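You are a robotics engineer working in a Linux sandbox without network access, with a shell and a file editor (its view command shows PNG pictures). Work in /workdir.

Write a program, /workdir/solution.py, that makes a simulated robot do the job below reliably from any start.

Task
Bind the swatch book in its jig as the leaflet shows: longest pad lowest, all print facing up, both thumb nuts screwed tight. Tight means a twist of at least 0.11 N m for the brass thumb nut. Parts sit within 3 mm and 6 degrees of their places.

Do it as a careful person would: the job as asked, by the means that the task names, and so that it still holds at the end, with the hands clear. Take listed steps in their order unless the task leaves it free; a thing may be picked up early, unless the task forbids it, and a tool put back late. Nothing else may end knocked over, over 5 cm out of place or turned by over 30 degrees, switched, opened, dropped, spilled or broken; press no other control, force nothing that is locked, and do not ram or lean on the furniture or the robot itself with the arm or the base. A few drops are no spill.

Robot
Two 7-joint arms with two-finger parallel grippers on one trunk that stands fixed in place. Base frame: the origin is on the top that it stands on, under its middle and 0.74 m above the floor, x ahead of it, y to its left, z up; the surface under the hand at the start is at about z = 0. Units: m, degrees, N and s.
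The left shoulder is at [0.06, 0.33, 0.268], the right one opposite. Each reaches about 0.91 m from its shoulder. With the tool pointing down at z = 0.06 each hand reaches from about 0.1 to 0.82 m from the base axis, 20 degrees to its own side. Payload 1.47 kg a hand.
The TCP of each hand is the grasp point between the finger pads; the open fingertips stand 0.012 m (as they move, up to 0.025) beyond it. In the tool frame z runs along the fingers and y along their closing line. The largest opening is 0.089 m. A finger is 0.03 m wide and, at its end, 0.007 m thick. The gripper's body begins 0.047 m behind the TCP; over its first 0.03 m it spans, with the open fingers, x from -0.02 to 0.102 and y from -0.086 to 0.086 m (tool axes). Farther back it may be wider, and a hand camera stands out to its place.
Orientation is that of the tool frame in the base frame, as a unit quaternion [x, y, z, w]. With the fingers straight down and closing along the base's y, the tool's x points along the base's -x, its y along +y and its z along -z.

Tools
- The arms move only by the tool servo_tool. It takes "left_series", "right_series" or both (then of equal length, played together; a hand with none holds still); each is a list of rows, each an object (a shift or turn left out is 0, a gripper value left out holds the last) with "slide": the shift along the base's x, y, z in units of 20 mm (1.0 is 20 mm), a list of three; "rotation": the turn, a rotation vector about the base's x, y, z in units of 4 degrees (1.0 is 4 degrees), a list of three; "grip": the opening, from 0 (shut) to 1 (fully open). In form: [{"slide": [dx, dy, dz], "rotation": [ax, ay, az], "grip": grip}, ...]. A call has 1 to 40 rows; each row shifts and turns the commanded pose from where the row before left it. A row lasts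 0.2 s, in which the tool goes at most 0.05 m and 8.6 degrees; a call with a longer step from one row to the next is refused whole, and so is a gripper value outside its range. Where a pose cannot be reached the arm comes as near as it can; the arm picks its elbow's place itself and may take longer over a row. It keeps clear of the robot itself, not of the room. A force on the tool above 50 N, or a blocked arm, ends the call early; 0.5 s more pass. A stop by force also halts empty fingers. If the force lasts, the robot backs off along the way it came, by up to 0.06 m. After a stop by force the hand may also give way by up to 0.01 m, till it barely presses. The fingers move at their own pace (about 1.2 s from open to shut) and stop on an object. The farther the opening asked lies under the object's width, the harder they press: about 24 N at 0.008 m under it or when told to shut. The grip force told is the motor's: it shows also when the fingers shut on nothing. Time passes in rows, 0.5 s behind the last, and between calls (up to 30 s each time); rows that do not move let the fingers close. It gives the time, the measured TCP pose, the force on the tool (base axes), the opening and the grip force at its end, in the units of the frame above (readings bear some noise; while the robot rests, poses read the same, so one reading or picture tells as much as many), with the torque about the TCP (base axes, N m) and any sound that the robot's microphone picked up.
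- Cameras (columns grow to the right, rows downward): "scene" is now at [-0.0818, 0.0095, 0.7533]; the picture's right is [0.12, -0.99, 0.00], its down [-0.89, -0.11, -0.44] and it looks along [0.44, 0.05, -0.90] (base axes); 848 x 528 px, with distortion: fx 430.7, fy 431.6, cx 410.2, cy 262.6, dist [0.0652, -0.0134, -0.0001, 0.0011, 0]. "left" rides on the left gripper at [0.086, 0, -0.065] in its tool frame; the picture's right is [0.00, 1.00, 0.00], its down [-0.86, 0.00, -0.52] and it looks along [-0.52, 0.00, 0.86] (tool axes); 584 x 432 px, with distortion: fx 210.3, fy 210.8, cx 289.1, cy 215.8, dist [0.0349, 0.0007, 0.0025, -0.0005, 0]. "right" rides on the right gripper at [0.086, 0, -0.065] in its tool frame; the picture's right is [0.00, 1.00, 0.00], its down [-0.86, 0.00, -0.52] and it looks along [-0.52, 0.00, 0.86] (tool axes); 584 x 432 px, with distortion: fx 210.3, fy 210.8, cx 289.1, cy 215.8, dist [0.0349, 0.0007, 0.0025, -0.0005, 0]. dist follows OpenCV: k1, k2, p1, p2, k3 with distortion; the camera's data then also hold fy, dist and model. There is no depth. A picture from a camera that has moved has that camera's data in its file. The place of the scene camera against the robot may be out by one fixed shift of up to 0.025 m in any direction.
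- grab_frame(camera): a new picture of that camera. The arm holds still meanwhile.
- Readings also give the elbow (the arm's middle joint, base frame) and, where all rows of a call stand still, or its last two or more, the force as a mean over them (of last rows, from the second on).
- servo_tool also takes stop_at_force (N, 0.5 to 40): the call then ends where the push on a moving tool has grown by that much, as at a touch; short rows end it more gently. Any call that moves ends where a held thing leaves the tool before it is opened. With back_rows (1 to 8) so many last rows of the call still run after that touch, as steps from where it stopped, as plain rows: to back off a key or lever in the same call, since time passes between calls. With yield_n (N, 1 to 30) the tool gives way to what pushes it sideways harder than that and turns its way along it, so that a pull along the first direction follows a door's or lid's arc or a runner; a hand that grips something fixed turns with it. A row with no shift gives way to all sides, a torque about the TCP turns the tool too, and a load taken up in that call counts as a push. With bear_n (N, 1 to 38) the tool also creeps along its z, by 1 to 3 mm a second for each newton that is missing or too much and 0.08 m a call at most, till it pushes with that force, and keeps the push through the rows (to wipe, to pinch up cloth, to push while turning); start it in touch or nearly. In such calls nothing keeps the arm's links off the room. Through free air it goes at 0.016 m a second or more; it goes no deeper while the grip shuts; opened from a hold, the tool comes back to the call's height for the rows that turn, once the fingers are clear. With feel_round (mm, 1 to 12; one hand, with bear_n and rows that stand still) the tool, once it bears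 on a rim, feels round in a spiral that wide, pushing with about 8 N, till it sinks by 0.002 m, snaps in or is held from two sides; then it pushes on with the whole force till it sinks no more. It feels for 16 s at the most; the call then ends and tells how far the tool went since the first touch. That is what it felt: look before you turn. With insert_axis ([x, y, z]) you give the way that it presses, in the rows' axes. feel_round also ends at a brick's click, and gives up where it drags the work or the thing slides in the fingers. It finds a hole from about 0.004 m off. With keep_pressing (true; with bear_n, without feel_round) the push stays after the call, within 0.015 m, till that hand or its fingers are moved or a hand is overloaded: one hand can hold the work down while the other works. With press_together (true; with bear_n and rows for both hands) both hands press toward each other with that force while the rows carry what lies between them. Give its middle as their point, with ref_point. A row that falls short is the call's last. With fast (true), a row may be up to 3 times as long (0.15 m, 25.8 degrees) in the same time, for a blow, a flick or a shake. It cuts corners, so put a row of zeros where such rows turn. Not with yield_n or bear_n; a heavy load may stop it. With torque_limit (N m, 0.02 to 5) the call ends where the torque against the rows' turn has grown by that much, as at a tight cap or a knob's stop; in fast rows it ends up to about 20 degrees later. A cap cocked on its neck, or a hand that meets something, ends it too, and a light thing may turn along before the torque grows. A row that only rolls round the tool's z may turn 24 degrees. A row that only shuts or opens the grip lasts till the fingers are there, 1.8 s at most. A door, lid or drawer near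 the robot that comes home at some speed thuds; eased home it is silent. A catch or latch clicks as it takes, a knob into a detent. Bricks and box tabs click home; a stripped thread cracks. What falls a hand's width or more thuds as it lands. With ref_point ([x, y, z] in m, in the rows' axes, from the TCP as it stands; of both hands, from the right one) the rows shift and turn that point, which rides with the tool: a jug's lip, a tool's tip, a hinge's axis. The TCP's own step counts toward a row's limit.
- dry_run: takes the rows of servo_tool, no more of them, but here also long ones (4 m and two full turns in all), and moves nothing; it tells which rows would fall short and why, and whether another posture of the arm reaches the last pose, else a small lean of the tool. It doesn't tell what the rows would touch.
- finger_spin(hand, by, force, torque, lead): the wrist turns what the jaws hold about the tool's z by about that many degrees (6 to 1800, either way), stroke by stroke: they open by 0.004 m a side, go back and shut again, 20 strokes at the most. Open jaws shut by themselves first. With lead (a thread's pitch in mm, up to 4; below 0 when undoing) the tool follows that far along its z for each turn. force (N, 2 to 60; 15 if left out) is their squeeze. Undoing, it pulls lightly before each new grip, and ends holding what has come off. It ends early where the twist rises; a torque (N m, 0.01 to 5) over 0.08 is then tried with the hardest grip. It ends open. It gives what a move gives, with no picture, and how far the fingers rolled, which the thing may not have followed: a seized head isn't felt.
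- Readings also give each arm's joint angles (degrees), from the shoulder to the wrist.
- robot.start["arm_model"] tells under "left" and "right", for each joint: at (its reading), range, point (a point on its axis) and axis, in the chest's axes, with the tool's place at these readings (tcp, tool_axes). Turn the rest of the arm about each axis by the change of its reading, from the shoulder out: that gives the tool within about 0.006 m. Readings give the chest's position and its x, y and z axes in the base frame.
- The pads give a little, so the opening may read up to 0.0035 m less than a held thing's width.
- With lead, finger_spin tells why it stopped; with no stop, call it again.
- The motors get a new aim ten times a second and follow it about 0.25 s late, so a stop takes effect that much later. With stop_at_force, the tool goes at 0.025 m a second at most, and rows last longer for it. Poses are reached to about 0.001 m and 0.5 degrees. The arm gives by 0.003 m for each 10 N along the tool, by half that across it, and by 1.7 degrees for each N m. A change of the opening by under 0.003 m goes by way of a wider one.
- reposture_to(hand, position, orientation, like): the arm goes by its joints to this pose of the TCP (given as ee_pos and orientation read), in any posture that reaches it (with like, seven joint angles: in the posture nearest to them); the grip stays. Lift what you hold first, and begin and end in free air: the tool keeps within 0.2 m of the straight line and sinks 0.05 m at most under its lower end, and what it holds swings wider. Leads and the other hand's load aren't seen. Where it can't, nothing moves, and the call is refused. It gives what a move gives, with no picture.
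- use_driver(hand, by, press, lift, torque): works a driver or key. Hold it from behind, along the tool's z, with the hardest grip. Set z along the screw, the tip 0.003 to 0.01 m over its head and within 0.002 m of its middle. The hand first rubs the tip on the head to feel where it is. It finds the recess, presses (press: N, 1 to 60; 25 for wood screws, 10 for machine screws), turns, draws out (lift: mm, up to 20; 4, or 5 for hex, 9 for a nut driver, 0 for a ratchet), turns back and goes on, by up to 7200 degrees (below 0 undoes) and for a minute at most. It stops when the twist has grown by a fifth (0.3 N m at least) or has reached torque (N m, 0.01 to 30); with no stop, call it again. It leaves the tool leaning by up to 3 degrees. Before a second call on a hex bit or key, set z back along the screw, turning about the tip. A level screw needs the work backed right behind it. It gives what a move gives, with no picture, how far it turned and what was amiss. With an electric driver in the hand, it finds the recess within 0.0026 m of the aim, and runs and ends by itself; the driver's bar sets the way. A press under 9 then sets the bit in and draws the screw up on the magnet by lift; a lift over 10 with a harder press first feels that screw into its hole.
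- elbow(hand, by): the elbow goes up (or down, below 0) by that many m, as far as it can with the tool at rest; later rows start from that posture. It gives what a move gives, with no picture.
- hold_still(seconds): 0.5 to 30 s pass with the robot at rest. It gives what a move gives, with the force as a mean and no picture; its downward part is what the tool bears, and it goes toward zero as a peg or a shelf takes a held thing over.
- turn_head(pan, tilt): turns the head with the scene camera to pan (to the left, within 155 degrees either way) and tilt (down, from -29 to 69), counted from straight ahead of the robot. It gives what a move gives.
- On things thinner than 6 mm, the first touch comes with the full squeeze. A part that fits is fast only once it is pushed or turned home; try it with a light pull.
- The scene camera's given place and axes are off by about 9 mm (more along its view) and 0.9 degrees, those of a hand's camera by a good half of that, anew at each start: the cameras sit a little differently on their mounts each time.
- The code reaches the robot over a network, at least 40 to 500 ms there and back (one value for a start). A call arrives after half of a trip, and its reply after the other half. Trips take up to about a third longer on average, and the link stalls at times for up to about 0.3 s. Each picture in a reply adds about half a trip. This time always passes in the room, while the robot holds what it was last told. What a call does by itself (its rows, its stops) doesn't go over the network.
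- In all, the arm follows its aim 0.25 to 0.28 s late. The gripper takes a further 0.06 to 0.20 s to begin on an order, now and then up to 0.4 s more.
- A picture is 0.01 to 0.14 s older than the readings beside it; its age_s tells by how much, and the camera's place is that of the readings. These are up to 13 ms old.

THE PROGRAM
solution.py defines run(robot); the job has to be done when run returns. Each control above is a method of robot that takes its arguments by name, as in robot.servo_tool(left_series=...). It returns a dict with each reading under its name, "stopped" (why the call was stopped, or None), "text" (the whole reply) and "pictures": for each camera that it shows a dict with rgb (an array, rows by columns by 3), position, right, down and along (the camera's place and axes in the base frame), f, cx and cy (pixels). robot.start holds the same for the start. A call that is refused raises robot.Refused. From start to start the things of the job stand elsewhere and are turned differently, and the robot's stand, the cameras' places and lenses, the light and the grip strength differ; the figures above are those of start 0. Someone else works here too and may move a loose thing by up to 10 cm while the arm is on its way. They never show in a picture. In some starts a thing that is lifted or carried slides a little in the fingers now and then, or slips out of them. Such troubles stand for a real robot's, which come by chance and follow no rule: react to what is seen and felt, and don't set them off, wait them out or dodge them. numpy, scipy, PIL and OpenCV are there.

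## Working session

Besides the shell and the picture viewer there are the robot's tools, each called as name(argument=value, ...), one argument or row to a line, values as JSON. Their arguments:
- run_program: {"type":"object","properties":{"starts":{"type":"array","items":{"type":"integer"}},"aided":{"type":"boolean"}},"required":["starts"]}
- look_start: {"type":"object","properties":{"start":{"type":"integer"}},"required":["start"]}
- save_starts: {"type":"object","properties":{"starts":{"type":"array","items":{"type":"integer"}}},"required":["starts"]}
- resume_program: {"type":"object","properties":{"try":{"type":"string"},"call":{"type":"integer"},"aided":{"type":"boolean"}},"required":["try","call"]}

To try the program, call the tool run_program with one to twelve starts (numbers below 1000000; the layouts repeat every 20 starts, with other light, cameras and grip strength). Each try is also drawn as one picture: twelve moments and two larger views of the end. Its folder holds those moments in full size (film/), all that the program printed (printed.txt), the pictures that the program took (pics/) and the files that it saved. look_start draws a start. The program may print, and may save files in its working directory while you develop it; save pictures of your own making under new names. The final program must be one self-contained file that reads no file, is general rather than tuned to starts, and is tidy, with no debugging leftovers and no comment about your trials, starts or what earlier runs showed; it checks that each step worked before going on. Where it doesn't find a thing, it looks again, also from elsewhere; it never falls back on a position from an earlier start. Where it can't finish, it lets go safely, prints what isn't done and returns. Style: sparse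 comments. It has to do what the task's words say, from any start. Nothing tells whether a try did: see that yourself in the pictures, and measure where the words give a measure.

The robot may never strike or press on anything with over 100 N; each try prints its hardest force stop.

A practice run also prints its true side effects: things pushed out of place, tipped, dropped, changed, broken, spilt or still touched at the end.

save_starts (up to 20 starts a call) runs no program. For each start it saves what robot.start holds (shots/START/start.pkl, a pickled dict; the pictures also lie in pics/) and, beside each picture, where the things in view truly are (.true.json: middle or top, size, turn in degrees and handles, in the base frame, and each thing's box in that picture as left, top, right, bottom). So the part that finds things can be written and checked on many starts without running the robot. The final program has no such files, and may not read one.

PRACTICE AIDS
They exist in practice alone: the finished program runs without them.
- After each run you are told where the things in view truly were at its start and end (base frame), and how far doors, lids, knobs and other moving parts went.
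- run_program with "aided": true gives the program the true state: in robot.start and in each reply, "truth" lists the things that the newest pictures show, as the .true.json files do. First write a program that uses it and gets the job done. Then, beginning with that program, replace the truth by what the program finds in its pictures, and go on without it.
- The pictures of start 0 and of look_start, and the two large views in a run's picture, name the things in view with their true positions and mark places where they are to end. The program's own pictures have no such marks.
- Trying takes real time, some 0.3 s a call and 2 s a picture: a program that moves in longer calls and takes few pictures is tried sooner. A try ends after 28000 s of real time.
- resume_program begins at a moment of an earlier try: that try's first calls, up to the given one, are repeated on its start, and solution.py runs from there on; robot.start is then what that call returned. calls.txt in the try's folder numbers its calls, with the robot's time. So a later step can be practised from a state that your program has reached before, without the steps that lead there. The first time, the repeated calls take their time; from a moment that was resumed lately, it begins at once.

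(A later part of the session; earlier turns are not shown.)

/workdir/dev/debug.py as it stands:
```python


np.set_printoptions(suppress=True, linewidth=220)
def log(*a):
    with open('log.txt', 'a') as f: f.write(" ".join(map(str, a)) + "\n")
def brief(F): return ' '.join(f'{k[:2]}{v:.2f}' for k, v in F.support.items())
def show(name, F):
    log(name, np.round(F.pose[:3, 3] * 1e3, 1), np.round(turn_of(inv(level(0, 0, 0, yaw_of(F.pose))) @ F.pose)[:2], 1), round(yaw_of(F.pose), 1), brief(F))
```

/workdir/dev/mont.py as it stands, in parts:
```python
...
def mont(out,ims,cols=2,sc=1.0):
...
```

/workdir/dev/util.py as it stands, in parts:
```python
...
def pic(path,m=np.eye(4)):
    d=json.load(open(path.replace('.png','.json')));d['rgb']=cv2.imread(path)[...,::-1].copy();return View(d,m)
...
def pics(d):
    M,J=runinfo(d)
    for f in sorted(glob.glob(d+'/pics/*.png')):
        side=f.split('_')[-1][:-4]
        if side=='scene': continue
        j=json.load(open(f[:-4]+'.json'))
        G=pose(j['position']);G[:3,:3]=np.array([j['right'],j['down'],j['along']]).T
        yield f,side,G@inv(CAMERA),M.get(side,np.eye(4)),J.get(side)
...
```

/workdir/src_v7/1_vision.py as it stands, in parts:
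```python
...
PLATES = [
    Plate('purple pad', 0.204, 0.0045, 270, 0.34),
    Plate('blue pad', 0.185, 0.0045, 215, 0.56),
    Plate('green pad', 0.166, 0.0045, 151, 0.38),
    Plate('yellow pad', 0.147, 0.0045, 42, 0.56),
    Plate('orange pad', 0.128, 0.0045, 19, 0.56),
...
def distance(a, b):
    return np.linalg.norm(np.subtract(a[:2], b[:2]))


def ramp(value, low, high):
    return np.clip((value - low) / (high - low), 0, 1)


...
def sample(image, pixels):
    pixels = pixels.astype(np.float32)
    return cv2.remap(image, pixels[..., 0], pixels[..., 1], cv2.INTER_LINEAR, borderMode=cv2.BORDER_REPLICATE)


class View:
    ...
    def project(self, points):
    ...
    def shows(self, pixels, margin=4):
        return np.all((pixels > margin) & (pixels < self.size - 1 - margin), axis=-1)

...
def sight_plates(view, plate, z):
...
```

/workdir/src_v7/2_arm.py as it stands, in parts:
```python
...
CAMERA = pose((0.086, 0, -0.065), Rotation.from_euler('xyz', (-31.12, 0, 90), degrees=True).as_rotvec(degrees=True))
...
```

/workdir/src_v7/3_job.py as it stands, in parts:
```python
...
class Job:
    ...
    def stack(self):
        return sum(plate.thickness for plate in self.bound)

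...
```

run_program(
  starts=[68,69,70,71,72,73,74,75,76,77,79,81],
)

```text
start 68: the program ran to its end; ended at 817 s after 318 calls; force stops 0; side effects: none; picture: runs/059_start68/film.png
truly, at the start (base frame, m): purple card pad middle [0.305, -0.317, 0.014], turned -117.0 degrees; blue card pad middle [0.414, 0.283, 0.014], turned -93.0 degrees; green card pad middle [0.235, 0.292, 0.014], turned -93.0 degrees; yellow card pad middle [0.385, -0.358, 0.014], turned -117.0 degrees; orange card pad middle [0.324, 0.288, 0.014], turned -93.0 degrees; pink card pad middle [0.226, -0.276, 0.014], turned -117.0 degrees; front cover middle [0.44, -0.012, 0.014], turned -96.0 degrees; brass thumb nut middle [0.21, -0.129, 0.007], turned -4.0 degrees; brass thumb nut middle [0.172, -0.124, 0.007], turned -32.0 degrees; card rest middle [0.324, 0.288, 0.006], turned -93.0 degrees; back cover middle [0.31, -0.03, 0.028], turned -90.0 degrees; leaflet middle [0.614, 0.04, 0.133], turned -93.0 degrees; cover rest middle [0.44, -0.012, 0.006], turned -96.0 degrees; card rest middle [0.305, -0.317, 0.006], turned -117.0 degrees; cover board carton middle [0.7, 0.41, 0.045], turned -88.0 degrees
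truly, at the end (base frame, m): purple card pad middle [0.311, -0.027, 0.013], turned -89.0 degrees; blue card pad middle [0.311, -0.017, 0.018], turned -89.0 degrees; green card pad middle [0.311, -0.008, 0.022], turned -89.0 degrees; yellow card pad middle [0.311, 0.002, 0.027], turned -89.0 degrees; orange card pad middle [0.311, 0.011, 0.031], turned -89.0 degrees; pink card pad middle [0.311, 0.021, 0.036], turned -89.0 degrees; front cover middle [0.31, 0.03, 0.039], turned -89.0 degrees; brass thumb nut middle [0.329, 0.059, 0.047], turned 65.0 degrees; brass thumb nut middle [0.291, 0.059, 0.047], turned 31.0 degrees
Setback: the purple pad slipped out of the fingers
Setback: the yellow pad slipped out of the fingers
The swatch book is bound and both thumb nuts are tight.

start 69: the program ran to its end; ended at 891 s after 339 calls; force stops 0; side effects: none; picture: runs/059_start69/film.png
truly, at the start (base frame, m): purple card pad middle [0.308, -0.459, 0.014], turned -106.0 degrees; blue card pad middle [0.269, 0.086, 0.014], turned -110.0 degrees; green card pad middle [0.1, 0.148, 0.014], turned -110.0 degrees; yellow card pad middle [0.395, -0.485, 0.014], turned -106.0 degrees; orange card pad middle [0.184, 0.117, 0.014], turned -110.0 degrees; pink card pad middle [0.222, -0.434, 0.014], turned -106.0 degrees; front cover middle [0.425, -0.269, 0.014], turned -68.0 degrees; brass thumb nut middle [0.168, -0.167, 0.007], turned -80.0 degrees; brass thumb nut middle [0.366, 0.141, 0.007], turned 113.0 degrees; card rest middle [0.308, -0.459, 0.006], turned -106.0 degrees; card rest middle [0.184, 0.117, 0.006], turned -110.0 degrees; back cover middle [0.26, -0.18, 0.028], turned -90.0 degrees; cover board carton middle [0.65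, 0.26, 0.045], turned -88.0 degrees; leaflet middle [0.606, -0.231, 0.133], turned -86.0 degrees
truly, at the end (base frame, m): purple card pad middle [0.26, -0.176, 0.013], turned -90.0 degrees; blue card pad middle [0.26, -0.167, 0.018], turned -90.0 degrees; green card pad middle [0.26, -0.158, 0.022], turned -90.0 degrees; yellow card pad middle [0.26, -0.148, 0.027], turned -90.0 degrees; orange card pad middle [0.26, -0.139, 0.031], turned -90.0 degrees; pink card pad middle [0.26, -0.129, 0.036], turned -90.0 degrees; front cover middle [0.26, -0.119, 0.039], turned -90.0 degrees; brass thumb nut middle [0.279, -0.091, 0.047], turned -42.0 degrees; brass thumb nut middle [0.241, -0.091, 0.047], turned 116.0 degrees; card rest middle [0.308, -0.459, 0.006], turned -106.0 degrees
The swatch book is bound and both thumb nuts are tight.

start 70: the program ran to its end; ended at 768 s after 318 calls; force stops 0; side effects: none; picture: runs/059_start70/film.png
truly, at the start (base frame, m): purple card pad middle [0.4, -0.249, 0.014], turned -78.0 degrees; blue card pad middle [0.488, 0.321, 0.014], turned -82.0 degrees; green card pad middle [0.309, 0.297, 0.014], turned -82.0 degrees; yellow card pad middle [0.488, -0.231, 0.014], turned -78.0 degrees; orange card pad middle [0.399, 0.309, 0.014], turned -82.0 degrees; pink card pad middle [0.311, -0.267, 0.014], turned -78.0 degrees; front cover middle [0.47, 0.058, 0.014], turned -62.0 degrees; brass thumb nut middle [0.392, 0.142, 0.007], turned -52.0 degrees; brass thumb nut middle [0.163, 0.085, 0.007], turned 93.0 degrees; card rest middle [0.399, 0.309, 0.006], turned -82.0 degrees; cover board carton middle [0.7, 0.46, 0.045], turned -88.0 degrees; back cover middle [0.31, 0.02, 0.028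], turned -90.0 degrees; card rest middle [0.4, -0.249, 0.006], turned -78.0 degrees; cover rest middle [0.47, 0.058, 0.006], turned -62.0 degrees; leaflet middle [0.669, -0.095, 0.133], turned -89.0 degrees
truly, at the end (base frame, m): purple card pad middle [0.31, 0.022, 0.013], turned -89.0 degrees; blue card pad middle [0.31, 0.032, 0.018], turned -89.0 degrees; green card pad middle [0.31, 0.042, 0.022], turned -89.0 degrees; yellow card pad middle [0.31, 0.051, 0.027], turned -89.0 degrees; orange card pad middle [0.31, 0.061, 0.031], turned -89.0 degrees; pink card pad middle [0.31, 0.071, 0.036], turned -89.0 degrees; front cover middle [0.31, 0.079, 0.039], turned -89.0 degrees; brass thumb nut middle [0.29, 0.108, 0.047], turned 175.0 degrees; brass thumb nut middle [0.328, 0.109, 0.047], turned -145.0 degrees
Setback: the orange pad slipped out of the fingers
The swatch book is bound and both thumb nuts are tight.

start 71: the program ran to its end; ended at 900 s after 357 calls; force stops 0; side effects: none; picture: runs/059_start71/film.png
truly, at the start (base frame, m): purple card pad middle [0.357, -0.217, 0.014], turned -77.0 degrees; blue card pad middle [0.541, 0.353, 0.014], turned -106.0 degrees; green card pad middle [0.368, 0.404, 0.014], turned -106.0 degrees; yellow card pad middle [0.445, -0.197, 0.014], turned -77.0 degrees; orange card pad middle [0.454, 0.379, 0.014], turned -106.0 degrees; pink card pad middle [0.27, -0.238, 0.014], turned -77.0 degrees; front cover middle [0.426, 0.081, 0.014], turned -67.0 degrees; brass thumb nut middle [0.218, -0.037, 0.007], turned -77.0 degrees; brass thumb nut middle [0.474, 0.181, 0.007], turned 14.0 degrees; leaflet middle [0.662, -0.014, 0.133], turned -88.0 degrees; cover rest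 middle [0.426, 0.081, 0.006], turned -67.0 degrees; card rest middle [0.454, 0.379, 0.006], turned -106.0 degrees; back cover middle [0.31, 0.07, 0.028], turned -90.0 degrees; cover board carton middle [0.7, 0.51, 0.045], turned -88.0 degrees; card rest middle [0.357, -0.217, 0.006], turned -77.0 degrees
truly, at the end (base frame, m): purple card pad middle [0.311, 0.073, 0.013], turned -90.0 degrees; blue card pad middle [0.311, 0.082, 0.018], turned -90.0 degrees; green card pad middle [0.311, 0.092, 0.022], turned -90.0 degrees; yellow card pad middle [0.31, 0.101, 0.027], turned -90.0 degrees; orange card pad middle [0.31, 0.111, 0.031], turned -90.0 degrees; pink card pad middle [0.31, 0.12, 0.036], turned -90.0 degrees; front cover middle [0.31, 0.13, 0.039], turned -90.0 degrees; brass thumb nut middle [0.292, 0.159, 0.047], turned -5.0 degrees; brass thumb nut middle [0.33, 0.159, 0.047], turned 33.0 degrees
Setback: the thumb nut slipped out of the fingers
Setback: the thumb nut slipped out of the fingers
The swatch book is bound and both thumb nuts are tight.

start 72: the program ran to its end; ended at 802 s after 332 calls; force stops 0; side effects: none; picture: runs/059_start72/film.png
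truly, at the start (base frame, m): purple card pad middle [0.326, -0.351, 0.014], turned -103.0 degrees; blue card pad middle [0.435, 0.281, 0.014], turned -109.0 degrees; green card pad middle [0.264, 0.339, 0.014], turned -109.0 degrees; yellow card pad middle [0.414, -0.371, 0.014], turned -103.0 degrees; orange card pad middle [0.349, 0.31, 0.014], turned -109.0 degrees; pink card pad middle [0.238, -0.331, 0.014], turned -103.0 degrees; front cover middle [0.465, -0.044, 0.014], turned -96.0 degrees; brass thumb nut middle [0.168, -0.007, 0.007], turned 71.0 degrees; brass thumb nut middle [0.393, -0.041, 0.007], turned -22.0 degrees; leaflet middle [0.63, -0.09, 0.133], turned -93.0 degrees; cover rest middle [0.465, -0.044, 0.006], turned -96.0 degrees; card rest middle [0.349, 0.31, 0.006], turned -109.0 degrees; back cover middle [0.31, -0.03, 0.028], turned -90.0 degrees; card rest middle [0.326, -0.351, 0.006], turned -103.0 degrees; cover board carton middle [0.7, 0.41, 0.045], turned -88.0 degrees
truly, at the end (base frame, m): purple card pad middle [0.311, -0.026, 0.013], turned -89.0 degrees; blue card pad middle [0.311, -0.017, 0.018], turned -89.0 degrees; green card pad middle [0.311, -0.007, 0.022], turned -90.0 degrees; yellow card pad middle [0.31, 0.002, 0.027], turned -90.0 degrees; orange card pad middle [0.31, 0.012, 0.031], turned -90.0 degrees; pink card pad middle [0.31, 0.021, 0.036], turned -90.0 degrees; front cover middle [0.31, 0.031, 0.039], turned -90.0 degrees; brass thumb nut middle [0.329, 0.06, 0.047], turned 70.0 degrees; brass thumb nut middle [0.291, 0.059, 0.047], turned -154.0 degrees; card rest middle [0.326, -0.351, 0.006], turned -103.0 degrees
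Setback: the orange pad slipped out of the fingers
The swatch book is bound and both thumb nuts are tight.

start 73: the program ran to its end; ended at 882 s after 363 calls; force stops 0; side effects: none; picture: runs/059_start73/film.png
truly, at the start (base frame, m): purple card pad middle [0.245, -0.466, 0.014], turned -83.0 degrees; blue card pad middle [0.414, 0.188, 0.014], turned -82.0 degrees; green card pad middle [0.236, 0.163, 0.014], turned -82.0 degrees; yellow card pad middle [0.335, -0.455, 0.014], turned -83.0 degrees; orange card pad middle [0.325, 0.176, 0.014], turned -82.0 degrees; front cover middle [0.433, -0.161, 0.014], turned -71.0 degrees; brass thumb nut middle [0.355, -0.299, 0.007], turned -139.0 degrees; brass thumb nut middle [0.5, -0.033, 0.007], turned 61.0 degrees; cover rest middle [0.433, -0.161, 0.006], turned -71.0 degrees; back cover middle [0.31, -0.13, 0.028], turned -90.0 degrees; card rest middle [0.325, 0.176, 0.006], turned -82.0 degrees; card rest middle [0.245, -0.466, 0.006], turned -83.0 degrees; leaflet middle [0.664, -0.048, 0.133], turned -92.0 degrees
truly, at the end (base frame, m): purple card pad middle [0.31, -0.127, 0.013], turned -89.0 degrees; blue card pad middle [0.31, -0.117, 0.018], turned -90.0 degrees; green card pad middle [0.31, -0.108, 0.022], turned -90.0 degrees; yellow card pad middle [0.31, -0.098, 0.027], turned -90.0 degrees; orange card pad middle [0.31, -0.088, 0.031], turned -90.0 degrees; pink card pad middle [0.31, -0.079, 0.036], turned -90.0 degrees; front cover middle [0.31, -0.069, 0.039], turned -90.0 degrees; brass thumb nut middle [0.329, -0.04, 0.047], turned -76.0 degrees; brass thumb nut middle [0.291, -0.041, 0.047], turned -21.0 degrees; card rest middle [0.245, -0.466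, 0.006], turned -83.0 degrees
Setback: the blue pad slipped out of the fingers
Setback: the blue pad slipped out of the fingers
Setback: the pink pad slipped out of the fingers
Setback: the thumb nut has moved
The swatch book is bound and both thumb nuts are tight.

start 74: the program ran to its end; ended at 784 s after 301 calls; force stops 0; side effects: none; picture: runs/059_start74/film.png
truly, at the start (base frame, m): purple card pad middle [0.233, -0.542, 0.014], turned -118.0 degrees; blue card pad middle [0.36, 0.033, 0.014], turned -112.0 degrees; green card pad middle [0.193, 0.1, 0.014], turned -112.0 degrees; yellow card pad middle [0.312, -0.585, 0.014], turned -118.0 degrees; orange card pad middle [0.276, 0.066, 0.014], turned -112.0 degrees; pink card pad middle [0.154, -0.5, 0.014], turned -118.0 degrees; front cover middle [0.471, -0.26, 0.014], turned -91.0 degrees; brass thumb nut middle [0.457, -0.173, 0.007], turned -98.0 degrees; brass thumb nut middle [0.389, -0.155, 0.007], turned 131.0 degrees; card rest middle [0.276, 0.066, 0.006], turned -112.0 degrees; back cover middle [0.31, -0.23, 0.028], turned -90.0 degrees; cover rest middle [0.471, -0.26, 0.006], turned -91.0 degrees; leaflet middle [0.636, -0.261, 0.133], turned -91.0 degrees; card rest middle [0.233, -0.542, 0.006], turned -118.0 degrees
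truly, at the end (base frame, m): purple card pad middle [0.311, -0.226, 0.013], turned -90.0 degrees; blue card pad middle [0.311, -0.217, 0.018], turned -90.0 degrees; green card pad middle [0.311, -0.207, 0.022], turned -90.0 degrees; yellow card pad middle [0.312, -0.198, 0.027], turned -89.0 degrees; orange card pad middle [0.312, -0.189, 0.031], turned -89.0 degrees; pink card pad middle [0.312, -0.179, 0.036], turned -89.0 degrees; front cover middle [0.311, -0.17, 0.039], turned -89.0 degrees; brass thumb nut middle [0.292, -0.14, 0.047], turned -148.0 degrees; brass thumb nut middle [0.33, -0.141, 0.047], turned 51.0 degrees; card rest middle [0.233, -0.542, 0.006], turned -118.0 degrees
The swatch book is bound and both thumb nuts are tight.

start 75: the program ran to its end; ended at 835 s after 334 calls; force stops 0; side effects: none; picture: runs/059_start75/film.png
truly, at the start (base frame, m): purple card pad middle [0.255, -0.207, 0.014], turned -69.0 degrees; blue card pad middle [0.44, 0.38, 0.014], turned -85.0 degrees; green card pad middle [0.261, 0.364, 0.014], turned -85.0 degrees; yellow card pad middle [0.339, -0.174, 0.014], turned -69.0 degrees; orange card pad middle [0.35, 0.372, 0.014], turned -85.0 degrees; pink card pad middle [0.171, -0.24, 0.014], turned -69.0 degrees; front cover middle [0.376, 0.103, 0.014], turned -94.0 degrees; brass thumb nut middle [0.334, 0.221, 0.007], turned 179.0 degrees; brass thumb nut middle [0.18, 0.193, 0.007], turned 109.0 degrees; leaflet middle [0.603, 0.047, 0.133], turned -94.0 degrees; card rest middle [0.35, 0.372, 0.006], turned -85.0 degrees; cover board carton middle [0.65, 0.51, 0.045], turned -88.0 degrees; cover rest middle [0.376, 0.103, 0.006], turned -94.0 degrees; back cover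 middle [0.26, 0.07, 0.028], turned -90.0 degrees
truly, at the end (base frame, m): purple card pad middle [0.26, 0.074, 0.013], turned -90.0 degrees; blue card pad middle [0.261, 0.083, 0.018], turned -89.0 degrees; green card pad middle [0.261, 0.092, 0.022], turned -89.0 degrees; yellow card pad middle [0.261, 0.102, 0.027], turned -89.0 degrees; orange card pad middle [0.261, 0.112, 0.031], turned -89.0 degrees; pink card pad middle [0.261, 0.121, 0.036], turned -89.0 degrees; front cover middle [0.26, 0.13, 0.039], turned -89.0 degrees; brass thumb nut middle [0.279, 0.16, 0.047], turned -173.0 degrees; brass thumb nut middle [0.241, 0.159, 0.047], turned -96.0 degrees; card rest middle [0.35, 0.372, 0.006], turned -85.0 degrees
The swatch book is bound and both thumb nuts are tight.

start 76: the program ran to its end; ended at 786 s after 316 calls; force stops 0; side effects: none; picture: runs/059_start76/film.png
truly, at the start (base frame, m): purple card pad middle [0.361, -0.387, 0.014], turned -86.0 degrees; blue card pad middle [0.396, 0.219, 0.014], turned -78.0 degrees; green card pad middle [0.22, 0.181, 0.014], turned -78.0 degrees; yellow card pad middle [0.451, -0.381, 0.014], turned -86.0 degrees; orange card pad middle [0.308, 0.2, 0.014], turned -78.0 degrees; pink card pad middle [0.272, -0.394, 0.014], turned -86.0 degrees; front cover middle [0.442, -0.075, 0.014], turned -118.0 degrees; brass thumb nut middle [0.124, -0.008, 0.007], turned -81.0 degrees; brass thumb nut middle [0.409, -0.2, 0.007], turned 115.0 degrees; leaflet middle [0.63, -0.209, 0.133], turned -85.0 degrees; cover rest middle [0.442, -0.075, 0.006], turned -118.0 degrees; back cover middle [0.31, -0.08, 0.028], turned -90.0 degrees; card rest middle [0.361, -0.387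, 0.006], turned -86.0 degrees; card rest middle [0.308, 0.2, 0.006], turned -78.0 degrees
truly, at the end (base frame, m): purple card pad middle [0.309, -0.077, 0.013], turned -90.0 degrees; blue card pad middle [0.309, -0.068, 0.018], turned -91.0 degrees; green card pad middle [0.309, -0.058, 0.022], turned -90.0 degrees; yellow card pad middle [0.309, -0.049, 0.027], turned -91.0 degrees; orange card pad middle [0.309, -0.039, 0.031], turned -91.0 degrees; pink card pad middle [0.309, -0.029, 0.036], turned -91.0 degrees; front cover middle [0.309, -0.02, 0.039], turned -90.0 degrees; brass thumb nut middle [0.291, 0.009, 0.047], turned 77.0 degrees; brass thumb nut middle [0.329, 0.009, 0.047], turned 97.0 degrees; card rest middle [0.361, -0.387, 0.006], turned -86.0 degrees
The swatch book is bound and both thumb nuts are tight.

start 77: the program ran to its end; ended at 768 s after 314 calls; force stops 0; side effects: none; picture: runs/059_start77/film.png
truly, at the start (base frame, m): purple card pad middle [0.285, -0.298, 0.014], turned -97.0 degrees; blue card pad middle [0.478, 0.273, 0.014], turned -110.0 degrees; green card pad middle [0.309, 0.336, 0.014], turned -110.0 degrees; yellow card pad middle [0.374, -0.309, 0.014], turned -97.0 degrees; orange card pad middle [0.394, 0.304, 0.014], turned -110.0 degrees; pink card pad middle [0.195, -0.287, 0.014], turned -97.0 degrees; front cover middle [0.466, 0.012, 0.014], turned -75.0 degrees; brass thumb nut middle [0.164, 0.162, 0.007], turned 98.0 degrees; brass thumb nut middle [0.476, 0.126, 0.007], turned 139.0 degrees; back cover middle [0.31, 0.02, 0.028], turned -90.0 degrees; cover rest middle [0.466, 0.012, 0.006], turned -75.0 degrees; leaflet middle [0.65, -0.013, 0.133], turned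 -90.0 degrees; card rest middle [0.394, 0.304, 0.006], turned -110.0 degrees; card rest middle [0.285, -0.298, 0.006], turned -97.0 degrees
truly, at the end (base frame, m): purple card pad middle [0.309, 0.023, 0.013], turned -90.0 degrees; blue card pad middle [0.31, 0.033, 0.018], turned -91.0 degrees; green card pad middle [0.31, 0.043, 0.022], turned -91.0 degrees; yellow card pad middle [0.31, 0.052, 0.027], turned -91.0 degrees; orange card pad middle [0.31, 0.062, 0.031], turned -91.0 degrees; pink card pad middle [0.31, 0.071, 0.036], turned -91.0 degrees; front cover middle [0.31, 0.081, 0.039], turned -91.0 degrees; brass thumb nut middle [0.292, 0.11, 0.047], turned -131.0 degrees; brass thumb nut middle [0.33, 0.109, 0.047], turned -30.0 degrees
The swatch book is bound and both thumb nuts are tight.

start 79: the program ran to its end; ended at 790 s after 321 calls; force stops 0; side effects: none; picture: runs/059_start79/film.png
truly, at the start (base frame, m): purple card pad middle [0.319, -0.344, 0.014], turned -57.0 degrees; blue card pad middle [0.445, 0.267, 0.014], turned -108.0 degrees; green card pad middle [0.274, 0.323, 0.014], turned -108.0 degrees; yellow card pad middle [0.395, -0.295, 0.014], turned -57.0 degrees; orange card pad middle [0.359, 0.295, 0.014], turned -108.0 degrees; pink card pad middle [0.244, -0.393, 0.014], turned -57.0 degrees; front cover middle [0.457, -0.12, 0.014], turned -108.0 degrees; brass thumb nut middle [0.619, 0.231, 0.007], turned -20.0 degrees; brass thumb nut middle [0.404, 0.001, 0.007], turned 170.0 degrees; cover rest middle [0.457, -0.12, 0.006], turned -108.0 degrees; leaflet middle [0.615, -0.13, 0.133], turned -90.0 degrees; back cover middle [0.31, -0.03, 0.028], turned -90.0 degrees;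 card rest middle [0.359, 0.295, 0.006], turned -108.0 degrees; card rest middle [0.319, -0.344, 0.006], turned -57.0 degrees
truly, at the end (base frame, m): purple card pad middle [0.31, -0.027, 0.013], turned -90.0 degrees; blue card pad middle [0.31, -0.017, 0.018], turned -90.0 degrees; green card pad middle [0.31, -0.007, 0.022], turned -90.0 degrees; yellow card pad middle [0.31, 0.002, 0.027], turned -90.0 degrees; orange card pad middle [0.31, 0.011, 0.031], turned -90.0 degrees; pink card pad middle [0.31, 0.021, 0.036], turned -90.0 degrees; front cover middle [0.31, 0.03, 0.039], turned -90.0 degrees; brass thumb nut middle [0.291, 0.059, 0.047], turned 166.0 degrees; brass thumb nut middle [0.329, 0.059, 0.047], turned -38.0 degrees; card rest middle [0.319, -0.344, 0.006], turned -57.0 degrees
The swatch book is bound and both thumb nuts are tight.

start 81: the program ran to its end; ended at 1132 s after 553 calls; force stops 0; side effects: none; picture: runs/059_start81/film.png
truly, at the start (base frame, m): purple card pad middle [0.295, -0.314, 0.014], turned -100.0 degrees; blue card pad middle [0.37, 0.271, 0.014], turned -99.0 degrees; green card pad middle [0.192, 0.298, 0.014], turned -99.0 degrees; yellow card pad middle [0.384, -0.329, 0.014], turned -100.0 degrees; orange card pad middle [0.281, 0.285, 0.014], turned -99.0 degrees; pink card pad middle [0.206, -0.299, 0.014], turned -100.0 degrees; front cover middle [0.404, -0.02, 0.014], turned -116.0 degrees; brass thumb nut middle [0.192, 0.039, 0.007], turned 143.0 degrees; brass thumb nut middle [0.36, 0.439, 0.007], turned 137.0 degrees; leaflet middle [0.6, -0.038, 0.133], turned -88.0 degrees; cover rest middle [0.404, -0.02, 0.006], turned -116.0 degrees; card rest middle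 [0.281, 0.285, 0.006], turned -99.0 degrees; cover board carton middle [0.65, 0.46, 0.045], turned -88.0 degrees; back cover middle [0.26, 0.02, 0.028], turned -90.0 degrees
truly, at the end (base frame, m): purple card pad middle [0.261, 0.023, 0.013], turned -90.0 degrees; blue card pad middle [0.261, 0.032, 0.018], turned -90.0 degrees; green card pad middle [0.261, 0.042, 0.022], turned -90.0 degrees; yellow card pad middle [0.261, 0.051, 0.027], turned -89.0 degrees; orange card pad middle [0.261, 0.06, 0.031], turned -89.0 degrees; pink card pad middle [0.261, 0.07, 0.036], turned -89.0 degrees; front cover middle [0.261, 0.079, 0.039], turned -90.0 degrees; brass thumb nut middle [0.242, 0.109, 0.047], turned 66.0 degrees; brass thumb nut middle [0.28, 0.109, 0.047], turned 141.0 degrees
Setback: the purple pad slipped out of the fingers
Setback: the purple pad slipped out of the fingers
Setback: the green pad slipped out of the fingers
Setback: the pink pad slipped out of the fingers
Setback: the pink pad was not gripped
Setback: the thumb nut slipped out of the fingers
Setback: the thumb nut slipped out of the fingers
The swatch book is bound and both thumb nuts are tight.
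```

```bash
cd /workdir && ls runs/059_start81 runs/059_start81/film | head -40; cat dev/rests.py | head -30; cat dev/mont.py
```

```text
runs/059_start81:
calls.txt
film
film.png
pics
printed.txt
solution.py

runs/059_start81/film:
00_0s.png
01_34s.png
02_70s.png
03_105s.png
04_153s.png
05_224s.png
06_346s.png
07_477s.png
08_702s.png
09_826s.png
10_979s.png
11_1132s.png
# rests.py runs... : for each run with a slide, the rests in the first and the last hand picture of that place, seen from above
import sys; sys.path.insert(0,'/workdir/dev')
from util import *
out=[]
for d in sys.argv[1:]:
    t=open(d+'/log.txt').read()
    sl=[(m[1],np.array(m[2].split(),float),np.array(m[3].split(),float)) for m in re.finditer(r'  slide (\w+) pad \[(.*?)\] \[(.*?)\]',t)]
    for sgn in (1,-1):
        s=[x for x in sl if x[1][1]*sgn>0 and x[1][2]>0.012]
        if not s: continue
        c=s[0][1][:2]+[0.05,0]
        P=[(f,m,T) for f,side,T,m,J in pics(d) if distance(T[:,3],c)<0.17 and 0.06<T[2,3]<0.14 and side==('left' if sgn>0 else 'right') and abs(wrap(yaw_of(T)-90))<45]
        if len(P)<2: continue
        X,Y=np.meshgrid(np.arange(-0.2,0.2,0.001)+c[0],np.arange(0.11,-0.11,-0.001)+c[1])
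        ims=[]
        for f,m,T in (P[0],P[-1]):
            v=pic(f,m); ims.append(sample(v.rgb,v.project(np.stack([X,Y,0*X+0.012],-1)))[...,::-1])
        im=(ims[0]//2+ims[1]//2).copy()
        cv2.putText(im,d[-7:]+' '+' '.join(f'{x[0]}{np.linalg.norm(x[2])*1e3:.0f}' for x in s),(3,14),0,0.45,(0,0,0),1)
        out.append(im)
mont('v/a.png',out,4,1.0)
import sys,cv2,numpy as np
def mont(out,ims,cols=2,sc=1.0):
    ims=[cv2.imread(i) if isinstance(i,str) else i for i in ims]
    ims=[cv2.resize(i,None,fx=sc,fy=sc,interpolation=cv2.INTER_CUBIC if sc>1 else cv2.INTER_AREA) for i in ims]
    H=max(i.shape[0] for i in ims);W=max(i.shape[1] for i in ims)
    rows=-(-len(ims)//cols)
    o=np.zeros((rows*H,cols*W,3),np.uint8)
    for k,i in enumerate(ims):
        if i.ndim==2:i=np.dstack([i]*3)
        o[k//cols*H:k//cols*H+i.shape[0],k%cols*W:k%cols*W+i.shape[1]]=i
    cv2.imwrite(out,o)
if __name__=='__main__':
    mont(sys.argv[1],sys.argv[4:],int(sys.argv[2]),float(sys.argv[3]))
```

```bash
cd /workdir && cat > dev/ends.py <<'E'
# ends.py runs... : first and last film frame side by side (table only), and the book close up
import sys; sys.path.insert(0,'/workdir/dev')
from mont import *
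import glob
A=[];B=[]
for d in sys.argv[1:]:
    F=sorted(glob.glob(d+'/film/*.png'))
    a,b=cv2.imread(F[0]),cv2.imread(F[-1])
    h,w=a.shape[:2]
    crop=lambda im:im[int(h*.22):int(h*.72),int(w*.15):int(w*.85)]
    im=np.hstack([crop(a),crop(b)]).copy(); cv2.putText(im,d[-2:],(4,20),0,0.7,(0,0,255),2); A.append(im)
mont('v/a.png',A[:6],1,1.0); mont('v/b.png',A[6:],1,1.0)
print(a.shape)
E
python3 dev/ends.py runs/059_*; ls runs/059_start81/pics | tail -5
```

```text
(400, 640, 3)
574_right.png
576_right.json
576_right.png
581_right.json
581_right.png
```

View /workdir/v/a.png

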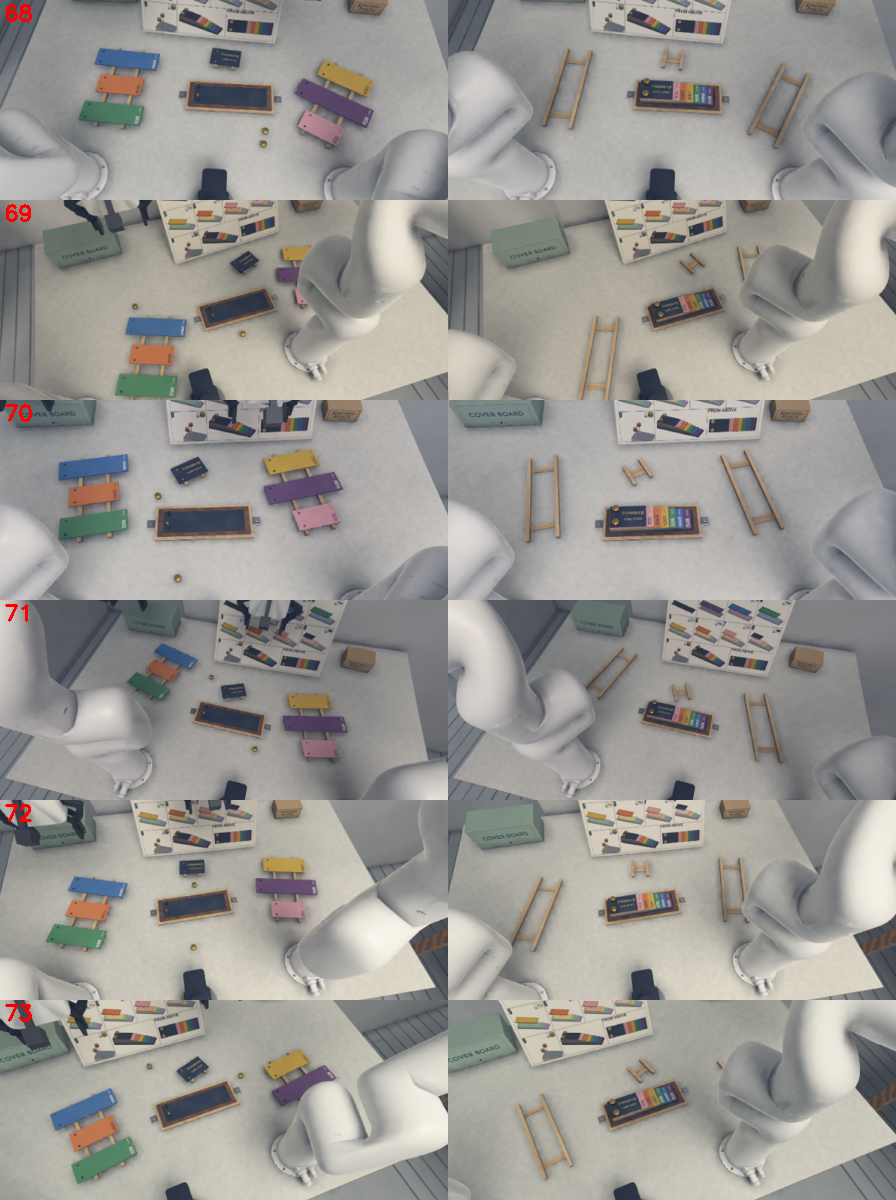

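View /workdir/v/b.png

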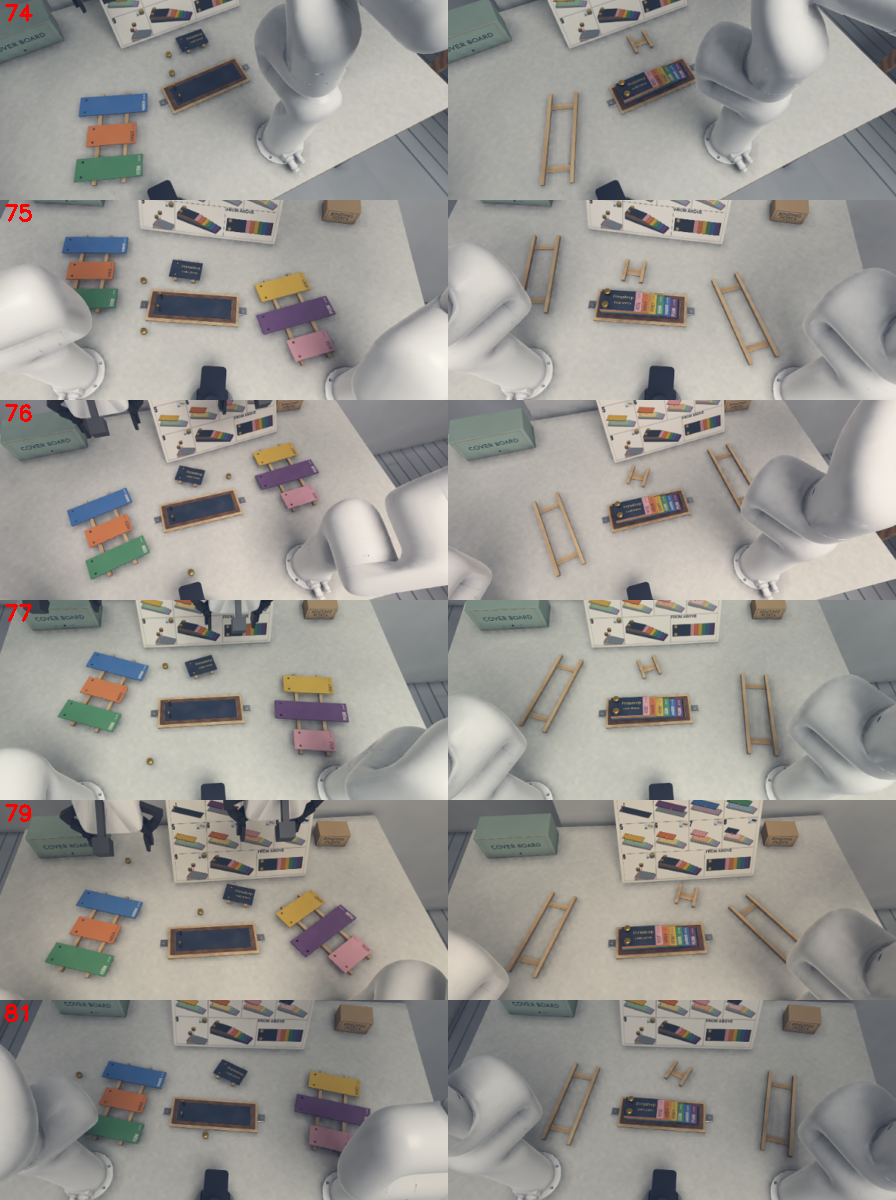

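```bash
cd /workdir && cat > dev/books.py <<'E'
# books.py runs... : the last hand picture that shows the whole top of the book, laid flat
import sys; sys.path.insert(0,'/workdir/dev')
from util import *
out=[]
for d in sys.argv[1:]:
    P=[]
    for f in sorted(glob.glob(d+'/pics/*.png'))[::-1]:
        if 'scene' in f: continue
        v=pic(f)
        T=v.given@inv(CAMERA)
        s=sight_plates(v,PLATES[-1],0.041)
        if abs(T[2,3]-0.10)<0.004 and s and s[0].score>0.5 and distance(s[0].xy,T[:,3])<0.09:
            c=s[0].xy
            Y,X=np.meshgrid(np.arange(0.06,-0.18,-0.0005)+c[1],np.arange(0.04,-0.04,-0.0005)+c[0])
            Z=0.041-0.027*ramp(c[1]-Y,0.04,0.16)
            px=v.project(np.stack([X,Y,Z],-1))
            cover=(v.shows(px)).mean()
            P.append((cover,sample(v.rgb,px)[...,::-1].copy(),f))
            if cover>0.97: break
    _,im,f=max(P,key=lambda p:p[0])
    cv2.putText(im,d[-2:]+' '+os.path.basename(f),(3,12),0,0.4,(0,0,255),1); out.append(im)
mont('v/a.png',out,3,1.0)
E
python3 dev/books.py runs/059_* | tail -3; tail -22 runs/059_start81/calls.txt | cut -c1-220
```

```text
532 928.2 s servo_tool
533 978.9 s finger_spin
534 979.9 s servo_tool
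535 1038.9 s finger_spin
536 1039.9 s servo_tool
537 1083.2 s finger_spin
538 1084.2 s servo_tool
539 1085.0 s servo_tool
540 1086.6 s servo_tool
541 1088.2 s servo_tool
542 1101.5 s finger_spin
543 1102.5 s servo_tool
544 1103.3 s servo_tool
545 1105.0 s servo_tool
546 1107.8 s reposture_to
547 1110.7 s reposture_to
548 1112.5 s servo_tool
549 1114.1 s servo_tool
550 1126.6 s finger_spin
551 1127.6 s servo_tool
552 1129.2 s servo_tool
553 1132.0 s reposture_to
```

View /workdir/v/a.png

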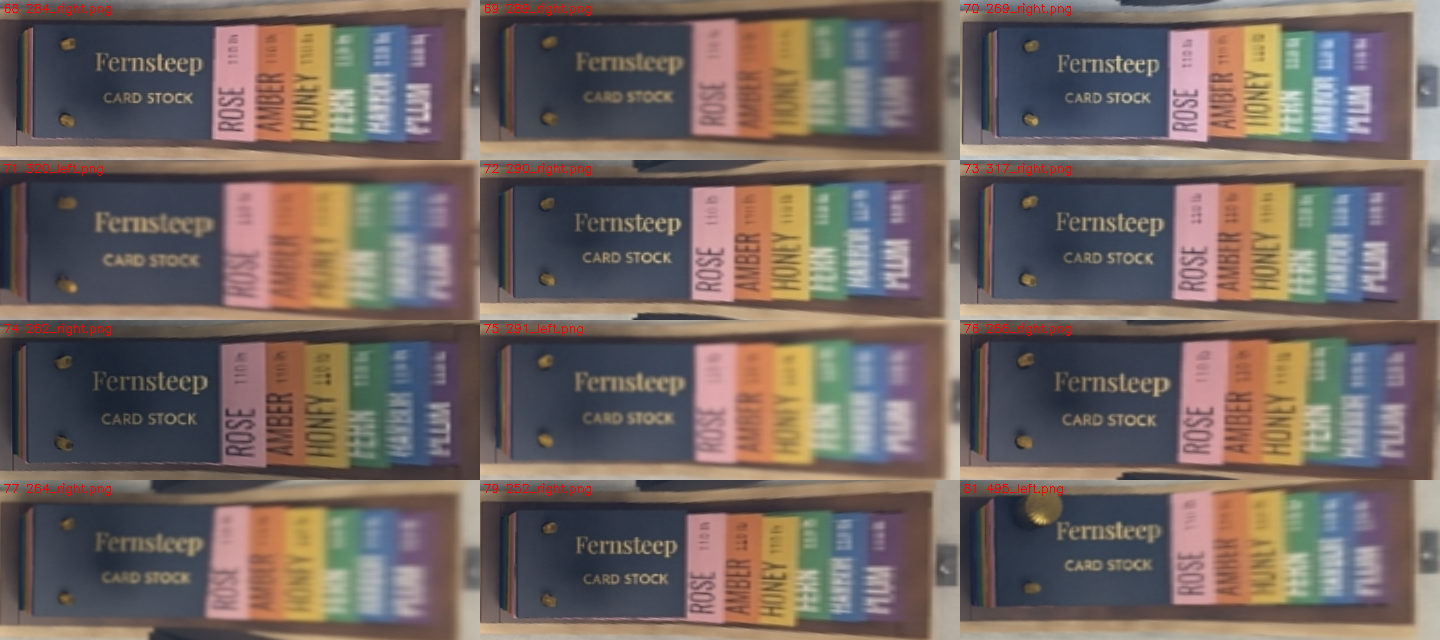

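```bash
cd /workdir && grep -hE "rose|spin" runs/058_start86/log.txt | tail -8 | cut -c1-230; cmp solution.py dev/final_b.py
```

```text
  spin {'torque': 0.14, 'lead': 0.8} 900.0 [ 0.29   -0.0425  0.0734] 0.0255
  spin {'torque': 0.14, 'lead': 0.8} 900.0 [ 0.291  -0.0407  0.0716] 0.0255
    left 787.5 [ 0.2907 -0.0412  0.071 ] [-0.4  0.4 -0.1] ['stopped: the twist at the wrist rose to the torque asked for']
  spin {'torque': 0.14, 'lead': 0.8} 367.0 [ 0.2907 -0.0412  0.071 ] 0.0261
    left 809.1 [ 0.2914 -0.0415  0.0713] [-0.6 -0.3 -0.4] ['stopped: the twist at the wrist rose to the torque asked for']
  spin {'torque': 0.18, 'lead': 0.8} 17.0 [ 0.2914 -0.0415  0.0713] 0.0262
    right 839.0 [ 0.3301 -0.0409  0.0704] [0.  0.6 0.9] ['stopped: the twist at the wrist rose to the torque asked for']
  spin {'torque': 0.18, 'lead': 0.8} 61.0 [ 0.3301 -0.0409  0.0704] 0.0255
```

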